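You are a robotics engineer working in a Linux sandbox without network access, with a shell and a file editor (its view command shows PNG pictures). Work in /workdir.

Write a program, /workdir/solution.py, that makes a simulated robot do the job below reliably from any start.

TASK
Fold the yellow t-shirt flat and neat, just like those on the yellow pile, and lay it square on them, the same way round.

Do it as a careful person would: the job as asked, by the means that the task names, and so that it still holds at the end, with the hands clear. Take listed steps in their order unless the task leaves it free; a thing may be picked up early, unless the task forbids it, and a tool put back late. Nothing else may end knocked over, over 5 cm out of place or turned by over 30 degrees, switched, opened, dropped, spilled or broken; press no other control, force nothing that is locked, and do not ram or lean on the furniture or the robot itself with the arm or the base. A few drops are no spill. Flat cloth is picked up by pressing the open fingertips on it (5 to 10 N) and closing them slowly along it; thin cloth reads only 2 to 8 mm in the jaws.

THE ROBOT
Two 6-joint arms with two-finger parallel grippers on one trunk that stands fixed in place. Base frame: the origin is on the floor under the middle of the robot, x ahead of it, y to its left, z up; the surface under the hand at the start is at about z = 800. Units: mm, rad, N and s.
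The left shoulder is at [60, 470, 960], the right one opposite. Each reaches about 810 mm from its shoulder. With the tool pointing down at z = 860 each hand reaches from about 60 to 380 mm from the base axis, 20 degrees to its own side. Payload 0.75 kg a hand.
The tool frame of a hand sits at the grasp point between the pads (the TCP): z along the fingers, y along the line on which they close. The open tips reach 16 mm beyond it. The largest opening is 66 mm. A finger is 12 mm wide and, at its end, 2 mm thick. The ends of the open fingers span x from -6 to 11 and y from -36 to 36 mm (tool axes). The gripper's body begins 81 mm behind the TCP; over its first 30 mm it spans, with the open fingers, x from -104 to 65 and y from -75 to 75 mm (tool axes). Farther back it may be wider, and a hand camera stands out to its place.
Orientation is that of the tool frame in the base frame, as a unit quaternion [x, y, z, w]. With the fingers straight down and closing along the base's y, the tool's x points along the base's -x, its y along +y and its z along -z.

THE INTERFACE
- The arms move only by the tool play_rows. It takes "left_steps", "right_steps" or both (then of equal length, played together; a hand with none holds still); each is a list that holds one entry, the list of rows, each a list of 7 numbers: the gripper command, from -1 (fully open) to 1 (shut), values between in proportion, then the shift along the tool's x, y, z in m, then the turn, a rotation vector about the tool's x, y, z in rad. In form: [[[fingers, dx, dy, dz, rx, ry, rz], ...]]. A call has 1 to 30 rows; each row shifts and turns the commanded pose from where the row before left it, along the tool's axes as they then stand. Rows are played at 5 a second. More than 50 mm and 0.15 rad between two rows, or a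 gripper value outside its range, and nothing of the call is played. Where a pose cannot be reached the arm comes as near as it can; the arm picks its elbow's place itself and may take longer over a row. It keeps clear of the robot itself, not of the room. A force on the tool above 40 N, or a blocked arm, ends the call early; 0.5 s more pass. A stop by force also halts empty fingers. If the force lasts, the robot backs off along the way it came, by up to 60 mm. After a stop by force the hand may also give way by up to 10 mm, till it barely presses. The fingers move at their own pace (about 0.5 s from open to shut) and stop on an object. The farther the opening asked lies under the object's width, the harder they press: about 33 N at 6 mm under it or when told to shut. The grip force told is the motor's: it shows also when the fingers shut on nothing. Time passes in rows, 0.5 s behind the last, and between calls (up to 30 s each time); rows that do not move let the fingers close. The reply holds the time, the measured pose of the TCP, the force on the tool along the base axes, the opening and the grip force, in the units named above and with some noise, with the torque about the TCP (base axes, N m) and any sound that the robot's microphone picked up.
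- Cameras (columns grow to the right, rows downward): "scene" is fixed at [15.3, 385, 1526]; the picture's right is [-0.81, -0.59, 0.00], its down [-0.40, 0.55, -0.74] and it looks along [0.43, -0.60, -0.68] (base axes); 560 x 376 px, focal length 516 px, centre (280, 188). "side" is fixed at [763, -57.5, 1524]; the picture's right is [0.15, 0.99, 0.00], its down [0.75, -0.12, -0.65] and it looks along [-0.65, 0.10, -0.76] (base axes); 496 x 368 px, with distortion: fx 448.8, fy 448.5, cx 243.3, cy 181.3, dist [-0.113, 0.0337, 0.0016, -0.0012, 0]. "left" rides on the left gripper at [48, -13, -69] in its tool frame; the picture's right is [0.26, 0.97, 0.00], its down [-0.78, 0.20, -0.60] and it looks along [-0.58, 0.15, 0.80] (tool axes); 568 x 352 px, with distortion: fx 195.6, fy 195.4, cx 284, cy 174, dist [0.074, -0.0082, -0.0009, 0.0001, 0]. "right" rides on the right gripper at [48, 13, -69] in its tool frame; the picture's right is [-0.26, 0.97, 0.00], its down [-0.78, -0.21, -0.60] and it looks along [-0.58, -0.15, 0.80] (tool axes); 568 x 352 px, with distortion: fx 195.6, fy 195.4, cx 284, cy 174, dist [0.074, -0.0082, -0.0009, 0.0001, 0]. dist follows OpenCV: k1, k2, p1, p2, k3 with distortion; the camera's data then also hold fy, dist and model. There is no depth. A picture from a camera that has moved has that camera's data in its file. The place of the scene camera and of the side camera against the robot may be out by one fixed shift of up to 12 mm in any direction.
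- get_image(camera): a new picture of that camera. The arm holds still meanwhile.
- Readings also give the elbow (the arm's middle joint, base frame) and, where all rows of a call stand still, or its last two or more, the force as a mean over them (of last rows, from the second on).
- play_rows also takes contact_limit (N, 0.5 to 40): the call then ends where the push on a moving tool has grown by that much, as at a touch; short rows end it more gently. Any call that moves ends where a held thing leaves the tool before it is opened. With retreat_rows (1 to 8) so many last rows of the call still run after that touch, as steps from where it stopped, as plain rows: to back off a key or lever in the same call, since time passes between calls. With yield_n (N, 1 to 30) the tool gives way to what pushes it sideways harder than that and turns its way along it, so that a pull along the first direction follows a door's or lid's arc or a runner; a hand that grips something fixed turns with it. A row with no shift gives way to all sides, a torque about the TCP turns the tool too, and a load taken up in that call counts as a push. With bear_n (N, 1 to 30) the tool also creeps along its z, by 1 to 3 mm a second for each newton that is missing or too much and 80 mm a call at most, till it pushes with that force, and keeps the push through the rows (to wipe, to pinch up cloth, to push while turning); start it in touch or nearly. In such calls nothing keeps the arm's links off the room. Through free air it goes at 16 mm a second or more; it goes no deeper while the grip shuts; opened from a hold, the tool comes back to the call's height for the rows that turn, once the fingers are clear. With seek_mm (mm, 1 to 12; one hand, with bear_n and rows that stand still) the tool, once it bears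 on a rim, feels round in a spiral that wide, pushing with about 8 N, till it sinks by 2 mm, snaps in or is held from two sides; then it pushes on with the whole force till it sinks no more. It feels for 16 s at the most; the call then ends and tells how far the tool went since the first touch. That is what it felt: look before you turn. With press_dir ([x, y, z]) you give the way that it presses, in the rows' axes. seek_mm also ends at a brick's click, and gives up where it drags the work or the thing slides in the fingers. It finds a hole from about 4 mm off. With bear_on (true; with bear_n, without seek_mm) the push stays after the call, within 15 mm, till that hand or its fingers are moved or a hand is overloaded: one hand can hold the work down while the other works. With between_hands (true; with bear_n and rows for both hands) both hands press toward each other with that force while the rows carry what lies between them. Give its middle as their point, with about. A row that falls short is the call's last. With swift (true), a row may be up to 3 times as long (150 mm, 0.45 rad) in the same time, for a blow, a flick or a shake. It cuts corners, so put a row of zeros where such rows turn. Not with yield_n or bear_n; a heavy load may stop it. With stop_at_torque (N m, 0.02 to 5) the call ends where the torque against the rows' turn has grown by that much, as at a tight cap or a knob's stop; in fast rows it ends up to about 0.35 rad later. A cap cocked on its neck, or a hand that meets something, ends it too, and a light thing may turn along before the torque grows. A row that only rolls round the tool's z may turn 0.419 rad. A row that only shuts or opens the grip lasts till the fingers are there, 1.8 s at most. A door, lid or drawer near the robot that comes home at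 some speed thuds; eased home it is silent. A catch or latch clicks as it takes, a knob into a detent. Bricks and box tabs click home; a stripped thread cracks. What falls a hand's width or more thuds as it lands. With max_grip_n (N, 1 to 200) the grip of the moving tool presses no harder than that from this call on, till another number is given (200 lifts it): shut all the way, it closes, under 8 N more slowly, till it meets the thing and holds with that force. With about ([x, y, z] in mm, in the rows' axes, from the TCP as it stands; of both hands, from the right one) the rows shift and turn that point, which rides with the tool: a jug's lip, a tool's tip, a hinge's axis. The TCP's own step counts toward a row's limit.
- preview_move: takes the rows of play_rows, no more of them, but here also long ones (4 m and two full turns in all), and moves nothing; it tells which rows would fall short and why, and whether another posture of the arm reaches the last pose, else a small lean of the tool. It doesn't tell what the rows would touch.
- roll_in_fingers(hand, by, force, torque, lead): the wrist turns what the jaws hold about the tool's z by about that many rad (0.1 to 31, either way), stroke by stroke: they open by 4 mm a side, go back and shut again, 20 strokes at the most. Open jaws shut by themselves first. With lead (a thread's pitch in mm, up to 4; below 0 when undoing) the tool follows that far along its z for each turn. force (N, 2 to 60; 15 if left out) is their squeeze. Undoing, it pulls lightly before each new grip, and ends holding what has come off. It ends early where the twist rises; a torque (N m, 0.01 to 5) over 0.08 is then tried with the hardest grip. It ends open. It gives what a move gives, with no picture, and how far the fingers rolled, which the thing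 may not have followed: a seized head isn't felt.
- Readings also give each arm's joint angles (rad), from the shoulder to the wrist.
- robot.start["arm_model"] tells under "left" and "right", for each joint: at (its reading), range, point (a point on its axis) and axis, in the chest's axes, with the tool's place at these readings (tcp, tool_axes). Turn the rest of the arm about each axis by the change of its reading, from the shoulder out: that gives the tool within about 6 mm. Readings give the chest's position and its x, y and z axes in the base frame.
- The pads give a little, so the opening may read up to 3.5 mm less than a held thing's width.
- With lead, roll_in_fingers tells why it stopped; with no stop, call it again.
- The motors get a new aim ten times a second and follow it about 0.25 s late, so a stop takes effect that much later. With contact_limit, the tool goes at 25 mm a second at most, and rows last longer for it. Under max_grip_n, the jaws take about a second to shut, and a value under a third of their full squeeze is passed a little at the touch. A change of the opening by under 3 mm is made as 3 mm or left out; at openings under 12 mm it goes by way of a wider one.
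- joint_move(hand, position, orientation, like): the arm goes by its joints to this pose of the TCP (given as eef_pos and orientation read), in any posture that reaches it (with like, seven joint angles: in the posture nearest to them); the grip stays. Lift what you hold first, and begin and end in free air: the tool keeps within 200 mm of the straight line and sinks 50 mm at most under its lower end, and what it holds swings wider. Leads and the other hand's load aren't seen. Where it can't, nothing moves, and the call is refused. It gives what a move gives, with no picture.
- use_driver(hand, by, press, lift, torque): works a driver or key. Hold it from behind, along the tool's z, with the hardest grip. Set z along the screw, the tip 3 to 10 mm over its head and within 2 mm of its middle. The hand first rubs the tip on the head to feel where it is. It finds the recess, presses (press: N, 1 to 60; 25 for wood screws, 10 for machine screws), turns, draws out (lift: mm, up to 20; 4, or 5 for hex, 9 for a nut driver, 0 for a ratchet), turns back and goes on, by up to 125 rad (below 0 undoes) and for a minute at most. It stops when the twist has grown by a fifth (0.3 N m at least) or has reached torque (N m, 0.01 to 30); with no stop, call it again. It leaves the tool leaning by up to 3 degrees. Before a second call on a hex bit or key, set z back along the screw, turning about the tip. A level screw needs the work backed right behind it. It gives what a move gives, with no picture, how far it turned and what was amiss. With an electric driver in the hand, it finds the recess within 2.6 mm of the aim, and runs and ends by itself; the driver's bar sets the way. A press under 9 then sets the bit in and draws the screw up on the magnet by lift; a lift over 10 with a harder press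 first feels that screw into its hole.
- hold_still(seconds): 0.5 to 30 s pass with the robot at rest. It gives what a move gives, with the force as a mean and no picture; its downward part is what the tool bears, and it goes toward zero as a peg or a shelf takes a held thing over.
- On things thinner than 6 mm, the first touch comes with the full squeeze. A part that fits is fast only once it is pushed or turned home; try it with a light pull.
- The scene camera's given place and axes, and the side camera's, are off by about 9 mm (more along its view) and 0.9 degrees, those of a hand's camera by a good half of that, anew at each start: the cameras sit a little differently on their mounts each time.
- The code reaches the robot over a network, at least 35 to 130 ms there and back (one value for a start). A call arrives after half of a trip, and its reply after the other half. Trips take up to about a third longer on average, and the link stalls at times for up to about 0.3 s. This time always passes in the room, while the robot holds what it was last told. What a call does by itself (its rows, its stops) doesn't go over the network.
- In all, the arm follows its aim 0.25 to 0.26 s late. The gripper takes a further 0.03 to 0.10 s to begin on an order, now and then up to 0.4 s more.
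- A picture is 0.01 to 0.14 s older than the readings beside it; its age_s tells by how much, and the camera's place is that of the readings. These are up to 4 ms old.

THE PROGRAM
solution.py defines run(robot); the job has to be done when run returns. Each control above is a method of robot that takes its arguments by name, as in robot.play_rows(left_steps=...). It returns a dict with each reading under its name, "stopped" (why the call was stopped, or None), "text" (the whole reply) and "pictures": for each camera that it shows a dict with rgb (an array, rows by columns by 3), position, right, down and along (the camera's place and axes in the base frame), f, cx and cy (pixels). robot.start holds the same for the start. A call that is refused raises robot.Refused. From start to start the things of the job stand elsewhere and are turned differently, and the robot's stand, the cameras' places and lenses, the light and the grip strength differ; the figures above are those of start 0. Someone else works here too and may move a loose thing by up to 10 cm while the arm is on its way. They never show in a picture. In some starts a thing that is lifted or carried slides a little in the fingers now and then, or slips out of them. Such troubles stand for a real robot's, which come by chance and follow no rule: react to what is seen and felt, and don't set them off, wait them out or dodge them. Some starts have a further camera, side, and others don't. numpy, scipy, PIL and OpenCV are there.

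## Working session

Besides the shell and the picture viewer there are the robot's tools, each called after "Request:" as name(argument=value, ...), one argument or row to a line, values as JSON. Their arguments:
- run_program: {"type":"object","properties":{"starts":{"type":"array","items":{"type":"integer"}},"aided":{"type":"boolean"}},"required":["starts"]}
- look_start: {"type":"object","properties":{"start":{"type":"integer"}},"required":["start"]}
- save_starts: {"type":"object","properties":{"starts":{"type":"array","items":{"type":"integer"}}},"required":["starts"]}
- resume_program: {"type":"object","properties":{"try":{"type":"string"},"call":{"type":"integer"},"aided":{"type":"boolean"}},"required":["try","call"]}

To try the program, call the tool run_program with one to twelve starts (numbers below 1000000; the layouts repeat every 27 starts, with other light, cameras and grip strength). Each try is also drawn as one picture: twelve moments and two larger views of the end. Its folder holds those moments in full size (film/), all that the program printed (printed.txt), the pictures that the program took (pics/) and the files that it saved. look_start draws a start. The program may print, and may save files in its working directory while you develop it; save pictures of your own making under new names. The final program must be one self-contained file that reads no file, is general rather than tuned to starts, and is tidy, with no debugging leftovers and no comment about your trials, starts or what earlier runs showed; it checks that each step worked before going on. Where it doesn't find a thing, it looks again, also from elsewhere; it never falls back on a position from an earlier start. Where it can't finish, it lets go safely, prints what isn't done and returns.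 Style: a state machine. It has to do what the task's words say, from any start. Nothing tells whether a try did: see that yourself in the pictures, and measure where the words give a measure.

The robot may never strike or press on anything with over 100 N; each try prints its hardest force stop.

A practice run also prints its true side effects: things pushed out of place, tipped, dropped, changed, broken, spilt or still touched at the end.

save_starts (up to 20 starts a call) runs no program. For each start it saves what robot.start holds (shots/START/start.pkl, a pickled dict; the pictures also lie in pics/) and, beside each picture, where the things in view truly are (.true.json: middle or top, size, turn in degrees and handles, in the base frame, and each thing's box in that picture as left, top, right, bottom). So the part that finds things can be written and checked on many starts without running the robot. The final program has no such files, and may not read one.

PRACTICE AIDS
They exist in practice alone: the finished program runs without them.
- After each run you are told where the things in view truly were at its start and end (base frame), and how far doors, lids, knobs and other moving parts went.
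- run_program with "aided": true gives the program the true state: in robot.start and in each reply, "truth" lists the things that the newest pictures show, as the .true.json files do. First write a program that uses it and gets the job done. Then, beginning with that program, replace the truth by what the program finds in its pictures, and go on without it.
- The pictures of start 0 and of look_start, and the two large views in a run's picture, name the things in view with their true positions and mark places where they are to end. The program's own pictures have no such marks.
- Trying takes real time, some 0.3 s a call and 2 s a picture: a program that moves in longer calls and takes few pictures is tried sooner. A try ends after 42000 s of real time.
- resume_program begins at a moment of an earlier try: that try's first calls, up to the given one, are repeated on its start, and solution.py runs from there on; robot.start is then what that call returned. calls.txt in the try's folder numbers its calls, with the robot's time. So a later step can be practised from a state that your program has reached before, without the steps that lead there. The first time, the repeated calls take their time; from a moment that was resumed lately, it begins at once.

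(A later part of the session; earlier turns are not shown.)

```bash
cd /workdir && cat dev/r7.py && cat dev/hooks.py && cat src/d_arms.py
```

```text
def run(robot):
    job = Job(robot)
    state = restore(job) or 'calibrate'
    DEV['peek'] = True
    while state != 'done':
        if job.arms.reading['time_s'] > 230 and state in ('assess', 'pick_up', 'recover', 'lay_flat') or state == 'clear_pile' or (job.troubles > 3):
            print('dev stop'); break
        state = job.step(state)
    note(job, state)


# ================================================================ DEV ONLY
import pickle, time, os, traceback
np.set_printoptions(precision=1, suppress=True, linewidth=220)
DEV = dict(state='', n=0, t0=time.time(), calls=0)
def LOG(*a):
    with open('log.txt', 'a') as f: print(*a, file=f)
_play, _view = Arms.play_rows, Arms.view
def play_rows(self, queue, pressing):
    t = self.reading['time_s']; DEV['calls'] += 1; err = None
    stop = None
    try: stop = _play(self, queue, pressing)
    except Trouble as e: err = e
    o = f"  #{DEV['calls']} rows={len(queue)} t={self.reading['time_s']} dt={self.reading['time_s']-t:.1f} wall={time.time()-DEV['t0']:.0f}"
    for h in HANDS:
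        if queue[0][h] != queue[-1][h] or queue[-1][h].grip < 1:
            a = self.actual(h); g = queue[-1][h]
            o += f"\n      {h[0]} {np.array(g[:6]).round().astype(int).tolist()} err={np.subtract(a[:3], g[:3])} F={self.force(h)} open={a.grip}"
    extra = [l for l in self.reading['text'].split('\n') if not l.startswith(('time_s', 'left', 'right', 'chest', 'stops so far'))]
    LOG(o, extra or '', err or '', stop or '')
    if err: raise err
    if DEV.get('peek') and any(queue[-1][h].grip < 1 and queue[0][h] != queue[-1][h] for h in HANDS) and max(queue[-1][h].z for h in HANDS if queue[-1][h].grip < 1) > 800:
        peek(self, 'side' if 'side' in self.robot.start['pictures'] or DEV.get('side') else 'scene')
        for c in DEV.get('also', {}).get(DEV['state'], []): peek(self, c)
    return stop
def view(self, hand):
    v = _view(self, hand); DEV['n'] += 1; DEV['calls'] += 1
    pickle.dump({'pic': v.picture, 'cam': hand, 'rep': {k: x for k, x in self.reading.items() if k != 'pictures'}}, open(f"v{DEV['n']:03d}_{DEV['state']}_{hand}.pkl", 'wb'))
    for t in self.reading.get('truth', []):
        if 'board' in t['name']: DEV['board'] = t
        if 'folded' in t['name']: DEV['top' if t['centre'][2] > 830 else 'low'] = t
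    return v
Arms.play_rows, Arms.view = play_rows, view
def peek(arms, cam):
    r = arms.robot.get_image(camera=cam); p = r['pictures'][cam]; DEV['calls'] += 1
    arms.reading.update({k: v for k, v in r.items() if k != 'truth'})
    cv2.imwrite(f"k{DEV['calls']:03d}_{DEV['state']}_{cam}.png", p['rgb'][..., ::-1])
def save(job, state):
    d = {k: ('NT', type(v).__name__, tuple(v)) if hasattr(v, '_fields') else v for k, v in vars(job).items() if k != 'arms' and isinstance(v, (int, float, str, tuple, list, dict, np.ndarray))}
    if job.shirt is not None: d['shirt'] = ('PATCH', job.shirt.outline)
    d['has_side'] = 'side' in job.arms.robot.start['pictures'] or DEV.get('side', False)
    pickle.dump(dict(job=d, errors=job.arms.calibration.errors, aim=job.arms.aim, goal={h: tuple(p) for h, p in job.arms.goal.items()}, sense=job.arms.sense, state=state, calls=DEV['calls'], n=DEV['n'],
                     key=[job.arms.reading[k] for k in ('time_s', 'left_eef_pos', 'right_eef_pos')]), open(f"s{DEV['calls']:03d}_{state}.pk", 'wb'))
    pickle.dump(job.arms.calibration.errors, open('cal.pk', 'wb'))
def restore(job):
    import glob
    r = job.arms.reading; best = None
    if r['time_s'] < 1: return None
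    for f in sorted(glob.glob('/workdir/runs/*/s[0-9]*.pk')):
        D = pickle.load(open(f, 'rb')); k = D['key']
        e = abs(k[0]-r['time_s'])*.3+np.abs(np.subtract(k[1], r['left_eef_pos'])).sum()+np.abs(np.subtract(k[2], r['right_eef_pos'])).sum()
        if best is None or e < best[0]: best = e, f, D
    e, f, D = best; LOG('restored', f, e); print('restored', f, round(e, 1))
    for k, v in D['job'].items():
        if isinstance(v, tuple) and isinstance(v[0], str) and v[0] == 'NT': v = globals()[v[1]](*v[2])
        elif isinstance(v, tuple) and isinstance(v[0], str) and v[0] == 'PATCH':
            S = Sight([], Grid(150, 950, -850, 460, 2.0)); S.seen[:] = True; v = Patch(S, v[1])
        setattr(job, k, v)
    DEV['side'] = D['job'].get('has_side')
    job.arms.calibration.errors = D['errors']; job.arms.aim = D['aim']; job.arms.goal = {h: Pose(*p) for h, p in D['goal'].items()}
    job.arms.sense = D.get('sense', job.arms.sense)
    DEV['calls'], DEV['n'] = D['calls'], D['n']
    return D['state']
def note(job, state):
    DEV['state'] = state; save(job, state); LOG('==', state, 'call', DEV['calls'], 't', job.arms.reading['time_s'])
    for t in job.arms.reading.get('truth', []):
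        if t['name'] == 'yellow t-shirt': LOG('   truth', np.array(t['own_corners'], int).tolist(), 'neck', t['neck'], 'top', t['top_z'], 'corners', np.array(t['corners'], int).tolist())
    if 'board' in DEV: LOG('   board truth', DEV['board']['centre'], DEV['board']['yaw'] + 90, 'top', DEV.get('top', {}).get('centre'), DEV.get('top', {}).get('yaw'), 'seen', job.board and (job.board.centre, round(heading(job.board.along))))
def VARIANT(*options):
    try: return options[int(os.getcwd().split('start')[1].split('_')[0]) % len(options)]
    except Exception: return options[0]
def LOOK(arms):
    for h in HANDS: arms.view(h)
_step = Job.step
def step(self, state):
    note(self, state)
    new = _step(self, state)
    if new in ('recover', 'give_up'): LOG('TROUBLE in', state)
    print(round(self.arms.reading['time_s']), state, end=' | ')
    return new
Job.step = step


# ---------------------------------------------------------------- moving

OPEN, SHUT = 66.0, 0.0
FINGERTIP = 16.0
FAST, STEADY, SLOW = 480.0, 240.0, 130.0
HAND_BALLS = np.array([(0, 50, -96, 33), (0, -50, -96, 33), (-85, 0, -110, 32), (48, 0, -69, 25),
                       (0, 0, -150, 40), (0, 0, -200, 45), (0, 0, -30, 30)], float)
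CLEARANCE = 36.0


class Trouble(Exception):
    """A step did not work."""


class Pose(NamedTuple):
    """Where the fingertips truly are, how the tool is turned and leans, and the opening."""
    x: float
    y: float
    z: float
    yaw: float = 0.0
    lean_x: float = 0.0
    lean_y: float = 0.0
    grip: float = OPEN

    @classmethod
    def of(cls, tcp, axes, grip):
        lean = unit(axes[:2, 2]) * np.degrees(np.arccos(np.clip(-axes[2, 2], -1, 1)))
        upright = turn([-lean[1], lean[0], 0.0]) @ axes
        return cls(*(tcp + FINGERTIP * axes[:, 2]), heading(-upright[:, 0]), *lean, grip)

    @property
    def place(self):
        return np.array([self.x, self.y])

    @property
    def lean(self):
        return np.array([self.lean_x, self.lean_y])

    @property
    def frame(self):
        axes = tool_axes(self.yaw, np.linalg.norm(self.lean), heading(self.lean))
        return np.array(self[:3]) - FINGERTIP * axes[:, 2], axes

    def at(self, place, z, **changes):
        return self._replace(x=place[0], y=place[1], z=z, **changes)

    def moved(self, shift=(0.0, 0.0), rise=0.0, **changes):
        return self.at(self.place + shift, self.z + rise, **changes)

    def leaning(self, lean):
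        return self._replace(lean_x=lean[0], lean_y=lean[1])


def outward(hand, place):
    return unit(np.asarray(place)[:2] - SHOULDER[hand][:2])


def reaches(hand, pose):
    return joint_margin(hand, *pose.frame) > 0.08


def comfortable(hand, place, yaw):
    """The nearest yaw that the wrist allows at a place."""
    waist = heading(outward(hand, place))
    return waist + np.clip(wrap(yaw - waist), -140, 140)


def within_reach(hand, pose):
    """The pose, leaning away from the shoulder as far as it has to; at the arm's full length it may fall a little short."""
    way = outward(hand, pose.place)
    for short in np.arange(0.0, 25.0, 4.0):
        for extra in np.arange(0.0, 112.0, 2.0):
            trial = pose.moved(-way * short).leaning(pose.lean + way * extra)
            if reaches(hand, trial):
                return trial
    raise Trouble(f'the {hand} hand cannot reach {np.round(pose[:3])}')


def bulk(hand, pose):
    """Balls (x, y, z, radius) that fill a hand and its forearm."""
    place, axes = pose.frame
    elbow, wrist = joint_lines(hand, place, axes)[1][2:4]
    middles = np.vstack([place + HAND_BALLS[:, :3] @ axes.T, np.linspace(wrist, elbow, 6)[1:5]])
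    return np.column_stack([middles, np.append(HAND_BALLS[:, 3], [32.0] * 4)])


def gap_between(first, second):
    first, second = first[..., :, None, :], second[..., None, :, :]
    return (np.linalg.norm((first - second)[..., :3], axis=-1) - (first + second)[..., 3]).min((-1, -2))


def feasible(poses, moving):
    """The poses, with the moving hands leaning so that they reach them and keep clear of each other."""
    poses = {hand: within_reach(hand, poses[hand]) if hand in moving else poses[hand] for hand in HANDS}
    balls = {hand: bulk(hand, poses[hand]) for hand in HANDS}
    gap = gap_between(*balls.values())
    while gap < CLEARANCE:
        best = (gap + 0.5,)
        for hand in moving:
            inward = heading(poses[OTHER[hand]].place - poses[hand].place)
            for angle in (-50, 0, 50):
                pose = poses[hand].leaning(poses[hand].lean + 4 * direction(inward + angle))
                trial = bulk(hand, pose)
                if reaches(hand, pose) and (trial[:4, 2] - trial[:4, 3]).min() > TABLE + 5:
                    best = max(best, (gap_between(trial, balls[OTHER[hand]]), hand, pose, trial), key=lambda option: option[0])
        if len(best) == 1:
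            break
        gap, hand, poses[hand], balls[hand] = best
    return poses


def between(start, end, share):
    moving = [hand for hand in HANDS if start[hand] != end[hand]]
    return feasible({**start, **{hand: Pose(*(np.array(start[hand]) * (1 - share) + np.array(end[hand]) * share))
                                 for hand in moving}}, moving)


def placed(hand, x, y, z, yaw=0.0, lean=0.0, grip=OPEN):
    return Pose(x, y, z, yaw, *(outward(hand, (x, y)) * lean), grip)


def mirrored(x, y, z, yaw=0.0, lean=0.0, grip=OPEN):
    """Poses for both hands; y and yaw are the left one's."""
    return {hand: placed(hand, x, SIDE[hand] * y, z, SIDE[hand] * yaw, lean, grip) for hand in HANDS}


class Arms:
    """Queues straight moves between poses and plays them as rows."""

    def __init__(self, robot):
        self.robot, self.reading = robot, dict(robot.start)
        self.calibration = Calibration()
        self.queue = []
        self.sense = {hand: np.zeros(6) for hand in HANDS}
        self.start_from_reading({hand: self.opening(hand) for hand in HANDS})

    def measured(self, hand):
        return (np.array(self.reading[hand + '_eef_pos'], float),
                Rotation.from_quat(self.reading[hand + '_orientation']).as_matrix())

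    def actual(self, hand):
        return Pose.of(*self.calibration.true_pose(hand, *self.measured(hand)), self.opening(hand))

    def opening(self, hand):
        return float(self.reading[hand + '_opening'])

    def force(self, hand):
        return np.array(self.reading[hand + '_wrist_force'], float)

    def start_from_reading(self, grips):
        self.aim = {hand: self.measured(hand) for hand in HANDS}
        self.joints = dict.fromkeys(HANDS)
        self.goal = {}
        for hand in HANDS:
            pose = self.actual(hand)
            waist = heading(outward(hand, pose.place))
            self.goal[hand] = pose._replace(yaw=waist + wrap(pose.yaw - waist), grip=grips[hand])
        self.reached = self.goal

    def forget_queue(self):
        self.queue, self.goal = [], self.reached

    def to(self, poses, speed=STEADY, rows=1):
        start = self.goal
        end = feasible({**start, **poses}, poses)
        for hand in poses:
            change = np.subtract(end[hand], start[hand])
            length = max(np.linalg.norm(change[:3]), 5.8 * np.linalg.norm(change[3:6]))
            rows = max(rows, int(np.ceil(5 * length / speed - 1e-6)))
        self.queue += [between(start, end, share) for share in np.arange(1, rows + 1) / rows]
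        self.goal = end
        return self

    def shift(self, hands, shift=(0.0, 0.0), rise=0.0, speed=STEADY, rows=1, **changes):
        return self.to({hand: self.goal[hand].moved(shift, rise, **changes) for hand in hands}, speed, rows)

    def wait(self, rows=1):
        return self.to({}, rows=rows)

    def play(self, pressing=False):
        """Plays the queue; after a stop without a push on the hands it goes on at half the speed."""
        queue, self.queue = self.queue, []
        stops = 0
        while queue:
            rows, queue = queue[:28], queue[28:]
            stop = self.play_rows(rows, pressing)
            if not stop:
                continue
            stops += 1
            self.aim = {hand: self.measured(hand) for hand in HANDS}
            if stops > 2 or max(np.linalg.norm(self.force(hand)) for hand in HANDS) > 26 or 'force' in stop:
                self.start_from_reading({hand: SHUT if self.opening(hand) < 20 else self.opening(hand) for hand in HANDS})
                raise Trouble(stop)
            here = {hand: np.array(self.actual(hand)) for hand in HANDS}
            gaps = [sum(np.linalg.norm((row[hand] - here[hand])[[0, 1, 2, 6]]) for hand in HANDS) for row in rows]
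            rest = rows[int(np.argmin(gaps)):]
            for hand in HANDS:
                if self.reading[hand + '_joint angles'][3] < CRANK + 0.03:
                    self.bend_elbow(hand, rest[0][hand])
            queue = [rest[0]] + [row for pair in zip(rest, rest[1:]) for row in (between(*pair, 0.5), pair[1])] + queue

    def bend_elbow(self, hand, pose):
        """Brings an arm whose elbow has gone past straight back to its usual posture."""
        place, axes = self.calibration.motor_pose(hand, *within_reach(hand, pose.moved(rise=15.0)).frame)
        joints = joint_angles(hand, place, axes) * (-SIDE[hand], 1, 1, -SIDE[hand], 1, -SIDE[hand])
        try:
            self.reading.update(self.robot.joint_move(hand=hand, position=place.tolist(), like=np.insert(joints, 2, 0.0).tolist(),
                                                      orientation=Rotation.from_matrix(axes).as_quat().tolist()))
        except self.robot.Refused as refusal:
            print(f'the {hand} elbow stays straight: {refusal}')
        self.aim[hand] = self.measured(hand)

    def command(self, hand, pose, pressing):
        """What to tell the motors: each joint leads by its friction, and the shoulder by its sag too."""
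        frame = self.calibration.motor_pose(hand, *pose.frame)
        joints = joint_angles(hand, *frame)
        if pressing:
            self.sense[hand][1:3] = np.minimum(self.sense[hand][1:3] + 1, 1)
        elif joints is not None and self.joints[hand] is not None:
            self.sense[hand] = np.clip(self.sense[hand] + np.degrees(joints - self.joints[hand]) / 0.3, -1, 1)
        self.joints[hand] = joints
        lines = joint_lines(hand, *frame)
        load = np.linalg.norm((lines[1][3] - lines[1][0])[:2]) / (UPPER_ARM + FOREARM)
        lead = self.sense[hand] * (0.1, 1.35 * load, 0.35, 0.0, 0.2, 0.0) - (0.0, 2.0 * load - 0.7, 0.0, 0.0, 0.3, 0.0)
        place, rotation = displaced(lines, lead, frame[0])
        return place, rotation @ frame[1]

    def play_rows(self, queue, pressing):
        steps, aim = {hand: [] for hand in HANDS}, dict(self.aim)
        for row in queue:
            for hand in HANDS:
                place, axes = aim[hand]
                new_place, new_axes = self.command(hand, row[hand], pressing)
                shift = axes.T @ (new_place - place) / 1000
                rotation = Rotation.from_matrix(axes.T @ new_axes).as_rotvec()
                shift *= min(1.0, 0.148 / (np.linalg.norm(shift) + 1e-9))
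                rotation *= min(1.0, 0.44 / (np.linalg.norm(rotation) + 1e-9))
                steps[hand].append([float(np.clip(1 - 2 * row[hand].grip / OPEN, -1, 1)), *shift.tolist(), *rotation.tolist()])
                aim[hand] = place + axes @ shift * 1000, axes @ Rotation.from_rotvec(rotation).as_matrix()
        rows = np.array(steps['left'] + steps['right'])
        swift = np.linalg.norm(rows[:, 1:4], axis=1).max() > 0.0497 or np.linalg.norm(rows[:, 4:], axis=1).max() > 0.149
        try:
            reply = self.robot.play_rows(left_steps=[steps['left']], right_steps=[steps['right']], swift=bool(swift))
        except self.robot.Refused as refusal:
            raise Trouble(f'a move was refused: {refusal}')
        self.reading.update(reply)
        self.aim, self.reached = aim, queue[-1]
        if reply['stopped']:
            return reply['stopped']
        if max(np.linalg.norm(self.measured(hand)[0] - aim[hand][0]) for hand in HANDS) > 55:
            return 'a move fell short'
        for hand in HANDS:
            self.trim(hand)
        return None

    def trim(self, hand):
        """Takes up an offset of the command that shows while the hand is free in the air."""
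        (place, axes), wanted = self.measured(hand), self.calibration.motor_pose(hand, *self.reached[hand].frame)
        shift, rotation = place - wanted[0], axes @ wanted[1].T
        free = self.reached[hand].z > TABLE + 100 and np.linalg.norm(self.force(hand)) < 13
        if free and (np.linalg.norm(shift) > 22 or Rotation.from_matrix(rotation).magnitude() > 0.15):
            self.aim[hand] = self.aim[hand][0] + shift, rotation @ self.aim[hand][1]

    def view(self, hand):
        reply = self.robot.get_image(camera=hand)
        self.reading.update(reply)
        return self.calibration.correct(View(hand, reply['pictures'][hand], *self.measured(hand)))

    def views(self, poses):
        self.to(poses, FAST).wait(2).play()
        return [self.view(hand) for hand in poses]


# ---------------------------------------------------------------- handling cloth

PRESS = 8.0
CAUGHT, HELD = 1.5, 0.6


class Grasp(NamedTuple):
    """Where one fingertip comes down on the cloth, and in which direction and how far off the other one does.

    A thick rim curls up as the inner fingertip presses; with a tilt (open, shut), the outer one gets under it.
    """
    spot: np.ndarray
    way: np.ndarray
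    yaw_near: float = 0.0
    span: float = 50.0
    askew: tuple = (-40, 40)
    tilt: tuple = (0.0, 0.0)
    meet: float = 15.0
    floor: float = TABLE


def straddling(pose, way):
    """The pose shifted so that the inner fingertip is at its place and the outer one at its height."""
    edge, jaw, _ = pose.frame[1].T
    corner = edge * (2.5 - 8.5 * np.clip(edge[2] / 0.15, -1, 1))
    half = jaw * np.sign(jaw[:2] @ way) * pose.grip / 2
    return pose.moved(half[:2] - corner[:2], -corner[2] - half[2])


def pinch_options(hand, grasp):
    """Open and shut poses on the bench, each with a cost that grows as it leans or is askew to the rim."""
    options = []
    for askew in range(grasp.askew[0], grasp.askew[1] + 1, 10):
        way = direction(heading(grasp.way) + askew)
        across = left_of(way) * (1.0 if left_of(way) @ outward(hand, grasp.spot) > 0 else -1.0)
        yaw = grasp.yaw_near + wrap(heading(way) - 90 - grasp.yaw_near, 180)
        twist = yaw - heading(outward(hand, grasp.spot))
        yaw -= 180 * np.sign(twist) * (abs(twist) > 150)
        for lean in range(0, 43, 6):
            wide = straddling(Pose(*grasp.spot, grasp.floor, yaw, *(across * lean - way * grasp.tilt[0]), grasp.span), way)
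            shut = straddling(Pose(*(grasp.spot + way * grasp.meet), grasp.floor, yaw,
                                   *(across * lean - way * grasp.tilt[1]), SHUT), way)
            if all(reaches(hand, pose) for pose in (wide.moved(rise=-PRESS), wide.moved(rise=25.0), shut)):
                options.append((lean + 1.2 * abs(askew), wide, shut))
    return options


def pinch_poses(arms, grasps):
    """The cheapest open and shut poses in which the hands keep clear of each other."""
    options = [pinch_options(hand, grasps[hand]) if hand in grasps else [(0, arms.goal[hand], None)] for hand in HANDS]
    if not all(options):
        raise Trouble('the cloth is out of reach')
    left, right = (np.array([bulk(hand, wide) for _, wide, _ in own]) for hand, own in zip(HANDS, options))
    cost = np.add.outer(*([option[0] for option in own] for own in options))
    cost = cost + 10 * np.maximum(CLEARANCE + 4 - gap_between(left[:, None], right[None]), 0)
    best = np.unravel_index(np.argmin(cost), cost.shape)
    return {hand: own[index][1:] for hand, own, index in zip(HANDS, options, best) if hand in grasps}


def pinch(arms, grasps, hover=45.0):
    """Presses the open fingertips down across the rims and closes them slowly, sweeping inward.

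    A hand that stays empty tries again a little deeper. Returns the spots that the hands hold.
    """
    spots = {}
    for attempt in range(3):
        plans = pinch_poses(arms, grasps)
        if attempt:
            arms.shift(grasps, rise=40.0, grip=30.0)
        else:
            arms.to({hand: wide.moved(rise=hover + 40) for hand, (wide, _) in plans.items()}, FAST)
        arms.to({hand: wide.moved(rise=hover) for hand, (wide, _) in plans.items()}).play()
        depths = dict.fromkeys(plans, PRESS)

        def pressed(which):
            return {hand: plan[which].moved(-outward(hand, plan[which].place) * 0.4 * depths[hand], -depths[hand])
                    for hand, plan in plans.items()}

        arms.to(pressed(0), SLOW).play(pressing=True)
        for hand in plans:
            if arms.force(hand)[2] < 5.5:
                depths[hand] += min((8.0 - arms.force(hand)[2]) / 0.7, 10.0)
        arms.to(pressed(0)).to(pressed(1), rows=5 + 3 * any(grasp.tilt[1] for grasp in grasps.values())).wait().play(pressing=True)
        spots.update({hand: grasp.spot for hand, grasp in grasps.items()})
        grasps = {hand: grasp._replace(spot=grasp.spot - grasp.way * 7, span=min(grasp.span + 10, OPEN))
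                  for hand, grasp in grasps.items() if arms.opening(hand) < CAUGHT}
        if not grasps:
            return spots
    raise Trouble('the fingers catch no cloth')


def check_hold(arms, hands):
    for hand in hands:
        if arms.opening(hand) < HELD:
            raise Trouble(f'the {hand} hand holds no cloth')


def let_go(arms, away, opening=45.0):
    """Opens the hands and draws them up and off the cloth, each in its direction."""
    arms.shift(away, rise=1.0, grip=opening).wait()
    arms.to({hand: arms.goal[hand].moved(way * 25, 35) for hand, way in away.items()}, SLOW + 60)
    arms.shift(away, rise=60.0, speed=FAST, grip=OPEN)
    return arms


def release_flap(arms, way, opening=30.0):
    """Opens a little and draws the hands up and along the flap, so that its end falls flat."""
    arms.shift(HANDS, way * 0.4 * opening, grip=opening).wait()
    arms.shift(HANDS, way * 18, 28.0, SLOW)
    arms.shift(HANDS, rise=60.0, speed=FAST)
    return arms


def folded_over(pose, way):
    """The yaw that a hand needs once the rim that it holds is folded over along a direction."""
    return pose.yaw - 2 * wrap(pose.yaw + 90 - heading(way), 180)


# ---------------------------------------------------------------- sliding the board

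RUN_UP = 30.0
BOARD_SPREAD = (BOARD_LENGTH ** 2 + BOARD_WIDTH ** 2) / 14


class Push(NamedTuple):
    """A push on one of the board's edges; the board travels along an arc, at a slant to that edge, and turns by a twist.

    The fields may be arrays that hold many pushes.
    """
    x: float
    y: float
    angle: float
    edge: float
    twist: float
    slant: float
    travel: float

    def way(self, share=1.0):
        return direction(self.angle + self.edge + self.slant + share * self.twist / 2)

    def board(self, share=1.0):
        return np.array([*((self.x, self.y) + self.way(share) * share * self.travel), self.angle + share * self.twist])

    def facing(self, share):
        return direction(self.angle + self.edge + share * self.twist)

    def fingers(self, share, gap):
        """Where the middle between the fingertips is, a gap behind the edge."""
        depth = np.where(self.edge % 180, BOARD_WIDTH, BOARD_LENGTH) / 2
        aside = depth * np.tan(np.radians(self.slant)) + BOARD_SPREAD * np.radians(self.twist) / self.travel
        return self.board(share)[:2] - self.facing(share) * (depth + gap) - left_of(self.facing(share)) * aside

    def on_bench(self):
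        """The x of the nearer and of the farther fingertip as they come down."""
        half = np.abs(self.facing(0.0)[1]) * OPEN / 2
        return self.fingers(0.0, RUN_UP)[0] - half, self.fingers(0.0, RUN_UP)[0] + half


def extents(states):
    """How far boards (x, y, heading) reach ahead, to the left and to the right."""
    x, y, angle = np.atleast_2d(states).T
    cos, sin = np.abs(direction(angle))
    half = (BOARD_LENGTH * sin + BOARD_WIDTH * cos) / 2
    return np.column_stack([x + (BOARD_LENGTH * cos + BOARD_WIDTH * sin) / 2, y + half, half - y])


def plan_push(board, goal, slack, edge, leftmost):
    """The first of up to three pushes that bring the board within a slack of a goal (x, y, heading), or None if it is there."""
    def off(states):
        miss = (states - goal) / slack
        return np.maximum(np.hypot(miss[:, 0], miss[:, 1]), np.abs(miss[:, 2]))

    states, costs, firsts = np.array([[*board.centre, heading(board.along)]]), np.zeros(1), None
    if off(states)[0] < 1:
        return None
    room = np.maximum(extents(states), extents(goal))[0] + (40.0, 5.0, 30.0)
    room[1] = max(room[1], leftmost)
    plans = []
    for _ in range(3):
        row, *choices = (choice.ravel() for choice in np.meshgrid(
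            np.arange(len(states)), (0, 90, 180, 270), np.arange(-28.0, 29.0, 4.0), (-6.0, 0.0, 6.0), (1, 45, 90, 140, 200, 270, 350)))
        push = Push(*states[row].T, *choices)
        direct = np.maximum(((goal[:2] - states[row, :2]) * push.way().T).sum(1), 10.0)
        push = push._replace(travel=np.where(push.travel > 1, push.travel, direct))
        ends, stretch = push.board().T, np.linalg.norm(push.fingers(0.0, RUN_UP).T - SHOULDER['right'][:2], axis=1)
        cost = costs[row] + 0.5 + push.travel / 250 + np.abs(push.twist) / 80 + np.abs(push.slant) / 60 + np.maximum(stretch - 640, 0) / 100
        keep = np.flatnonzero((push.on_bench()[1] > edge + 20) & (ends[:, 0] > edge + 35) & (np.abs(ends[:, 2]) < 38)
                              & (stretch > 315) & (stretch < 735) & (push.travel > 3.2 * np.abs(push.twist)) & (extents(ends) < room).all(1))
        if not len(keep):
            break
        total = (cost + np.maximum(off(ends), 0.3) + 2 * np.maximum(off(ends) - 0.7, 0))[keep]
        keep = keep[np.argsort(total)[:600]]
        states, costs, firsts = ends[keep], cost[keep], np.column_stack(push)[keep] if firsts is None else firsts[row[keep]]
        plans.append((total.min(), Push(*firsts[0])))
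    if not plans:
        raise Trouble('the board cannot be pushed')
    return min(plans)[1]


def push_board(arms, push, edge):
    """Pushes with the right hand's open fingertips, which glide on the bench; one that starts off the bench is held higher.

    The farther the arm reaches, the softer it is and the deeper it has to aim.
    """
    tilt = 3.0 * (push.on_bench()[0] < edge + 20) * np.sign(push.facing(0.0)[1])
    yaw = wrap(push.angle + push.edge, 180)

    def at(share, gap, rise=0.0):
        place, facing = push.fingers(share, gap), push.facing(share)
        z = TABLE + rise + np.interp(np.linalg.norm(place - SHOULDER['right'][:2]), (300.0, 520.0), (2.5, -4.0))
        poses = [Pose(*place, z, yaw + share * push.twist, *(facing * lean + left_of(facing) * tilt)) for lean in range(4, -50, -3)]
        return {'right': next((pose for pose in poses if reaches('right', pose)), poses[0])}

    arms.to(at(0, RUN_UP, 130), FAST).to(at(0, RUN_UP, 30)).to(at(0, RUN_UP), SLOW).play()
    ease = np.clip((arms.force('right')[2] - 14) / 3, 0.0, 4.0)
    arms.to(at(0, RUN_UP, ease)).to(at(0, 0, ease), SLOW / 2)
    for share in np.linspace(0, 1, int(push.travel / 75) + 2)[1:]:
        arms.to(at(share, -2, ease * (1 - share)), SLOW)
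    arms.to(at(1, RUN_UP, 12), SLOW).to(at(1, RUN_UP, 130), FAST).play()
```

```bash
cd /workdir && sed -n 288,335p src/e_job.py; cat src/c_sight.py
```

```text
        arms = self.arms
        self.lays += 1
        pinch(arms, self.side_grasps(self.side))
        yaws = {hand: arms.goal[hand].yaw - skew_of(self.side.along) for hand in HANDS}
        fold = min(self.edge + 376, 712.0)

        def move(rows, start, speed, lean=20.0, middle=-5.0, taut=4.0):
            for row in rows:
                half = np.sqrt(np.sum((CUFF_HOLD - CORNER_HOLD) ** 2) - np.sum(np.subtract(*row) ** 2)) / 2 + taut
                places = {hand: (start + beyond, middle + SIDE[hand] * half, TABLE + height) for hand, (beyond, height) in zip(HANDS, row)}
                arms.to({hand: Pose(*place, comfortable(hand, place, yaws[hand]), lean, 0.0, SHUT) for hand, place in places.items()}, speed, 2)
            arms.wait().play()
            check_hold(arms, HANDS)

        arms.shift(HANDS, rise=70.0)
        move(HOIST, self.edge, FAST, middle=20.0, taut=0.0)
        move(LOWER, self.edge, STEADY + 60, middle=20.0)
        move(DRAW, fold, STEADY + 60)
        move(TUCK if self.face_up else DROP, fold, STEADY, 30.0)
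        release_flap(arms, -AHEAD if self.face_up else AHEAD).play()
        self.tucked = self.face_up
        return 'assess'

    # ------------------------------------------------------------ folding

    def far_fold(self):
        """The far fold as a side: its end at the hem and its direction; its misfit tells how crooked it is."""
        side, along = self.side, np.arange(30.0, 410.0, 10.0)
        depth = self.shirt.profile(-side.out, side.origin, along * (left_of(-side.out) @ side.along))
        slope, level = np.polyfit(along, depth, 1)
        way = unit(side.along - slope * side.out)
        return Side(side.place((0.0, -level)), way, left_of(way), np.abs(depth - level - slope * along).max())

    def neck_inset(self, fold):
        """How far the neck is from the far fold, and how far the outline there is from a collar's."""
        neck, misfit = find_neck(self.shirt, fold.along, fold.place((380.0, -FOLDED_WIDTH / 2)))
        return -fold.local(neck)[1], misfit

    def lies_smooth(self):
        """Whether the outline is that of a flat shirt whose far side is folded in as far as it should be."""
        fold = self.far_fold()
        inset, collar = self.neck_inset(fold)
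        depths = -fold.local(self.side.place([(0.0, 0.0), ARMPIT]))[:, 1]
        hem = self.shirt.profile(-fold.along, fold.place((60.0, 0.0)), np.arange(15.0, depths[0] - 12, 5.0))
        slant = np.ptp(hem) if len(hem) else np.inf
        corner = np.linalg.norm(self.shirt.outline - self.side.origin, axis=1).min()
        LOG('   smooth', np.round([self.side.misfit, skew_of(fold.along), fold.misfit, inset, collar, *depths, slant, corner, self.shirt.box(fold.along).length], 1))
        return (abs(skew_of(fold.along)) < 25 and fold.misfit < 16 and collar < 5 and abs(inset - FOLDED_WIDTH / 2 - 3) < 22


# ---------------------------------------------------------------- seeing cloth

class Sight:
    """What some views show together on a level plane: yellow cloth, the ink of its print and bare ground."""

    def __init__(self, views, grid, height=TABLE + 4):
        self.grid = grid
        total, share, inked = np.zeros((3, *grid.shape), np.float32)
        self.bare = np.zeros(grid.shape, bool)
        for view in views:
            yellow, ink, weight = self.classify(view, grid, height)
            total += weight
            share += weight * yellow
            inked += weight * ink
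            self.bare |= (yellow < 0.15) & (weight > 0.1 * weight.max())
        self.seen = total > 0
        self.yellow = self.seen & (share > 0.5 * total) & ~self.bare
        self.ink = inked / (total + 1e-12)

    @staticmethod
    def classify(view, grid, height):
        """How yellow (0 to 1) each cell looks, how much darker than a fold's warm shade, and how sharply the view sees it."""
        smooth = cv2.GaussianBlur(view.rgb, (0, 0), 0.6)
        tone = np.log(smooth + 8)
        hue = (tone - np.log(290 - smooth)) @ (-1.5, 2.5, -1.0)
        light = cv2.GaussianBlur(view.rgb.max(-1), (0, 0), 1.0)
        dark = light < 0.45 * np.percentile(light, 85)
        fingers = morph(morph(dark, cv2.MORPH_OPEN, 3), cv2.MORPH_DILATE, 4)
        flat, seen = view.flatten(np.dstack([hue, tone @ (-1.0, 0.4, 0.27), fingers]), grid, height)
        seen &= flat[..., 2] < 0.01
        drop = view.position[2] - height
        distance = np.hypot(np.linalg.norm(grid.places - view.position[:2], axis=-1), drop)
        seen &= distance < 2.3 * drop
        if seen.sum() < 500:
            return np.zeros((3, *grid.shape), np.float32)
        index = flat[..., 0]
        wood = np.percentile(index[seen], 20)
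        wood = np.median(index[seen & (index < wood + 0.2)])
        coloured = seen & (index > wood + 0.3)
        if coloured.sum() < 200:
            return np.zeros(grid.shape), np.zeros(grid.shape), seen * (drop / distance ** 2) ** 2
        cloth = np.percentile(index[coloured], 30)
        yellow = np.clip((index - wood) / (cloth - wood), 0, 1)
        return yellow, flat[..., 1] - np.median(flat[..., 1][coloured]), seen * (drop / distance ** 2) ** 2

    def patches(self, least=4000.0, outside=None):
        """The patches of cloth larger than an area, the largest first; a rectangle may be left out."""
        mask = self.yellow if outside is None else self.yellow & (outside.beyond(self.grid.places) > 0)
        mask = morph(morph(mask, cv2.MORPH_CLOSE, 2), cv2.MORPH_OPEN, 2)
        outlines, _ = cv2.findContours(mask.astype(np.uint8), cv2.RETR_EXTERNAL, cv2.CHAIN_APPROX_NONE)
        found = [Patch(self, self.grid.place(o[:, 0])) for o in outlines if cv2.contourArea(o) * self.grid.step ** 2 > least]
        return sorted(found, key=lambda patch: -patch.area)


class Box(NamedTuple):
    centre: np.ndarray
    along: np.ndarray
    length: float
    width: float

    def point(self, along=0.0, across=0.0):
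        return self.centre + self.along * along + left_of(self.along) * across

    def local(self, places):
        return (places - self.centre) @ np.array([self.along, left_of(self.along)]).T

    def beyond(self, places):
        """How far places lie outside the rectangle."""
        return (np.abs(self.local(places)) - (self.length / 2, self.width / 2)).max(-1)


class Patch:
    """The outline of a piece of cloth."""

    def __init__(self, sight, outline):
        self.sight, self.grid, self.outline = sight, sight.grid, outline
        self.mask = self.grid.fill(outline)
        self.points = self.grid.places[self.mask]
        self.area = len(self.points) * self.grid.step ** 2
        self.centre = self.points.mean(0)
        rim = morph(self.mask, cv2.MORPH_DILATE, 2) & ~self.mask
        self.hidden = max(float((~sight.seen[part]).mean()) for part in (rim, self.mask))

    def tip(self, way, near=None, within=np.inf):
        """The point of the outline that lies farthest along a direction."""
        ring = resampled(self.outline, 2.0)
        if near is not None:
            gap = np.linalg.norm(ring - near, axis=1)
            ring = ring[gap <= max(within, gap.min())]
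        reach = ring @ way
        close = (reach > reach.max() - 3) & (np.linalg.norm(ring - ring[np.argmax(reach)], axis=1) < 20)
        return ring[close].mean(0)

    def profile(self, way, place, offsets):
        """How far the cloth reaches from a place along a direction, on lines so far to the left of it."""
        ahead, aside = np.array([way, left_of(way)]) @ (self.outline - place).T
        return np.array([ahead[np.abs(aside - offset) < 2.5].max(initial=0.0) for offset in offsets])

    def end(self, way, place):
        """Where the cloth ends along a direction, on the line through a place."""
        return place + way * self.profile(way, place, (-4.0, 0.0, 4.0)).max()

    def print_near(self, place, within):
        """The darkest spot of ink near a place, and how much it stands out from the cloth round it."""
        inner = (morph(self.mask, cv2.MORPH_ERODE, 4) & self.sight.seen).astype(np.float32)
        ink = np.clip(self.sight.ink, -0.1, 0.2) * inner
        spot, wide = (cv2.GaussianBlur(ink, (0, 0), s / self.grid.step) / (cv2.GaussianBlur(inner, (0, 0), s / self.grid.step) + 0.1)
                      for s in (11.0, 40.0))
        near = np.linalg.norm(self.grid.places - place, axis=-1) < within
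        _, strength, _, pixel = cv2.minMaxLoc((spot - wide) * near)
        return self.grid.place(pixel), strength

    def around(self, place, radius):
        return self.points[np.linalg.norm(self.points - place, axis=1) < radius]

    def box(self, way):
        """The smallest rectangle round the patch, its first axis being the one nearest to a direction."""
        angle = cv2.minAreaRect(self.outline.astype(np.float32))[2]
        along = direction(heading(way) + wrap(angle - heading(way), 90))
        axes = np.array([along, left_of(along)])
        low, high = (self.outline @ axes.T).min(0), (self.outline @ axes.T).max(0)
        return Box((low + high) / 2 @ axes, along, *(high - low))

    def flaps(self):
        """(end, outward direction, score) of the parts that stick out; those between two notches come first."""
        ring = resampled(self.outline, 3.0)
        hull = cv2.convexHull(ring.astype(np.float32))
        depth = np.array([cv2.pointPolygonTest(hull, point, True) for point in ring.tolist()])
        around = np.arange(1, 34)
        found = []
        for i in np.flatnonzero(depth < 2.0):
            before, after = (i - around) % len(ring), (i + around) % len(ring)
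            notches = np.array([before[np.argmax(depth[before] + around * 0.05)], after[np.argmax(depth[after] + around * 0.05)]])
            root, chord = ring[notches].mean(0), np.diff(ring[notches], axis=0)[0]
            way = unit([chord[1], -chord[0]])
            way *= np.sign(way @ (ring[i] - root) + 1e-9)
            part = ring[np.concatenate([before, after])]
            middle = part[np.argmin(np.abs((part - root) @ unit(chord)) + 1e3 * ((part - root) @ way < 0))]
            length = (middle - root) @ way
            found.append((middle, way, 3 * depth[notches].min() + 40 * length / (np.linalg.norm(chord) + 20)))
        flaps = []
        for flap in sorted(found, key=lambda flap: -flap[2]):
            if all(np.linalg.norm(flap[0] - other[0]) > 60 for other in flaps):
                flaps.append(flap)
        return flaps


def resampled(outline, step):
    """A closed outline, smoothed a little, with evenly spaced points."""
    ring = sum(np.roll(outline, shift, 0) for shift in range(-2, 3)) / 5
    ring = np.vstack([ring, ring[:1]])
    run = np.concatenate([[0.0], np.cumsum(np.linalg.norm(np.diff(ring, axis=0), axis=1))])
    return np.column_stack([np.interp(np.arange(0, run[-1], step), run, column) for column in ring.T])


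# One side of a flat t-shirt: along the seam from the hem, and outward from the seam.
BODY_WIDTH, BODY_LENGTH = 348.0, 482.0
PRINT = np.array([315.0, -BODY_WIDTH / 2])
ARMPIT, CUFF_LOW, CUFF_TOP, SHOULDER_END = np.array([(288.0, 0.0), (287.0, 36.0), (374.0, 86.0), (432.0, 0.0)])
SIDE_LINE = np.vstack([np.linspace((60.0, 0.0), ARMPIT, 14), np.linspace(ARMPIT, CUFF_LOW, 5),
                       np.linspace(CUFF_LOW, CUFF_TOP, 9), np.linspace(CUFF_TOP, SHOULDER_END, 9)])
HEM_LINE = np.vstack([np.linspace((180.0, 0.0), (0.0, 0.0), 10), np.linspace((0.0, 0.0), (0.0, -BODY_WIDTH), 17),
                      np.linspace((0.0, -BODY_WIDTH), (180.0, -BODY_WIDTH), 10)])
# The collar's end of the outline: from the middle of the neck sideways, and outward.
COLLAR_LINE = np.array([(0.0, 0.0), (37.0, 6.0), (56.0, 17.0), (74.0, 2.0), (90.0, -4.0)])


class Side(NamedTuple):
    """A side seam with its sleeve, as found in an outline."""
    origin: np.ndarray
    along: np.ndarray
    out: np.ndarray
    misfit: float

    def place(self, local):
        return self.origin + np.asarray(local) @ np.array([self.along, self.out])

    def local(self, place):
        return (place - self.origin) @ np.array([self.along, self.out]).T

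    def opposite(self):
        return self._replace(origin=self.place((0.0, -BODY_WIDTH)), out=-self.out)


def find_sides(patch, line, anchor):
    """Where a line of the shirt's pattern lies on the outline, the best fit first.

    The anchor is a distance from the hem at which the line has 180 mm of straight seam behind it.
    """
    ring = resampled(patch.outline, 3.0)
    tree = cKDTree(ring)
    turning = np.sign(cv2.contourArea(ring.astype(np.float32), True))
    guesses = []
    for i in range(0, len(ring), 2):
        for way in (1, -1):
            along = unit(ring[i] - ring[(i - 60 * way) % len(ring)])
            side = Side(ring[i] - along * anchor, along, -left_of(along) * way * turning, 0.0)
            guesses.append(side._replace(misfit=np.minimum(tree.query(side.place(line))[0], 30).mean()))
    fitted = []
    for side in sorted(guesses, key=lambda side: side.misfit)[:16]:
        for _ in range(12):
            points = side.place(line)
            gap, nearest = tree.query(points)
            weight = 1 / (1 + (gap / 8) ** 2)
            mine, theirs = (np.average(p, 0, weight) for p in (points, ring[nearest]))
            m = ((points - mine) * weight[:, None]).T @ (ring[nearest] - theirs)
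            spin = turn(UP * heading([m[0, 0] + m[1, 1], m[0, 1] - m[1, 0]]))[:2, :2]
            side = Side(theirs + spin @ (side.origin - mine), spin @ side.along, spin @ side.out, np.sqrt((gap ** 2).mean()))
        fitted.append(side)
    sides = []
    for side in sorted(fitted, key=lambda side: side.misfit):
        if all(np.linalg.norm(side.place(CUFF_TOP) - other.place(CUFF_TOP)) > 60 for other in sides):
            sides.append(side)
    return sides


def find_neck(patch, way, place):
    """The middle of the collar where the cloth ends beyond a place, and how far the outline is from a collar's."""
    sideways = np.arange(-84.0, 85.0, 3.0)
    collar = np.interp(np.abs(sideways), *COLLAR_LINE.T)
    fits = []
    for shift in np.arange(-45.0, 46.0, 3.0):
        rest = patch.profile(way, place, sideways + shift) - collar
        slope, level = np.polyfit(sideways, rest, 1)
        fits.append((np.std(rest - np.clip(slope, -0.15, 0.15) * sideways), shift, level))
    misfit, shift, level = min(fits)
    return place + way * level + left_of(way) * shift, misfit


# ---------------------------------------------------------------- seeing the bench and the pile's board

BOARD_LENGTH, BOARD_WIDTH, BOARD_TOP = 310.0, 270.0, TABLE + 9


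def find_board(views, grid):
    """The rectangle that has the board's grey-blue inside its rim and wood outside, and the share of the rim that shows so."""
    total, votes = np.zeros((2, *grid.shape), np.float32)
    for view in views:
        yellow, _, weight = Sight.classify(view, grid, BOARD_TOP)
        weight = weight * (yellow < 0.3)
        tone = np.log(cv2.GaussianBlur(view.rgb, (0, 0), 0.8) + 8)
        blue = view.flatten(tone[..., 2] - tone[..., 0], grid, BOARD_TOP)[0]
        if (weight > 0).sum() > 500:
            total += weight
            votes += weight * np.clip((blue - np.median(blue[weight > 0])) / 0.2 - 1, -1, 1)
    votes /= total + 1e-12
    stencil = Grid(-220, 222, -220, 222, grid.step)
    middle = stencil.places.mean((0, 1))
    best = (-np.inf,)
    for angle in np.arange(-45.0, 45.0, 1.5):
        along = direction(angle)
        depth = np.minimum(BOARD_LENGTH / 2 - np.abs((stencil.places - middle) @ along),
                           BOARD_WIDTH / 2 - np.abs((stencil.places - middle) @ left_of(along)))
        rim = (np.clip(depth / 2, -1, 1) * (np.abs(depth) < 12)).astype(np.float32)
        _, score, _, pixel = cv2.minMaxLoc(cv2.filter2D(votes, -1, rim / np.abs(rim).sum(), borderType=cv2.BORDER_CONSTANT))
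        best = max(best, (score, angle, pixel))
    return Box(grid.place(best[2]), direction(best[1]), BOARD_LENGTH, BOARD_WIDTH), best[0]


def find_edge(views):
    """The x of the bench's near edge: coming from the middle, the first place where the wood ends."""
    grid = Grid(150, 640, -260, 260, 2.0)
    wood = []
    for view in views:
        light, seen = view.flatten(view.rgb.sum(-1), grid)
        yellow, _, weight = Sight.classify(view, grid, TABLE)
        usable = seen & (yellow < 0.3)
        middle = usable & (weight > 0) & (grid.places[..., 0] > 420)
        if middle.sum() > 500:
            wood.append(np.where(usable, light / np.median(light[middle]), np.nan))
    level = np.ma.median(np.ma.masked_invalid(np.hstack(wood)), axis=1).filled(0)
    drop = np.maximum(level[:-4] - level[4:], 0) / (level[:-4] + 0.1) * (level[:-4] > 0.7)
    row = int(np.argmax(drop > 0.6 * drop.max()))
    row += int(np.argmax(drop[row:row + 6])) + 2
    return float(grid.places[row, 0, 0])
```

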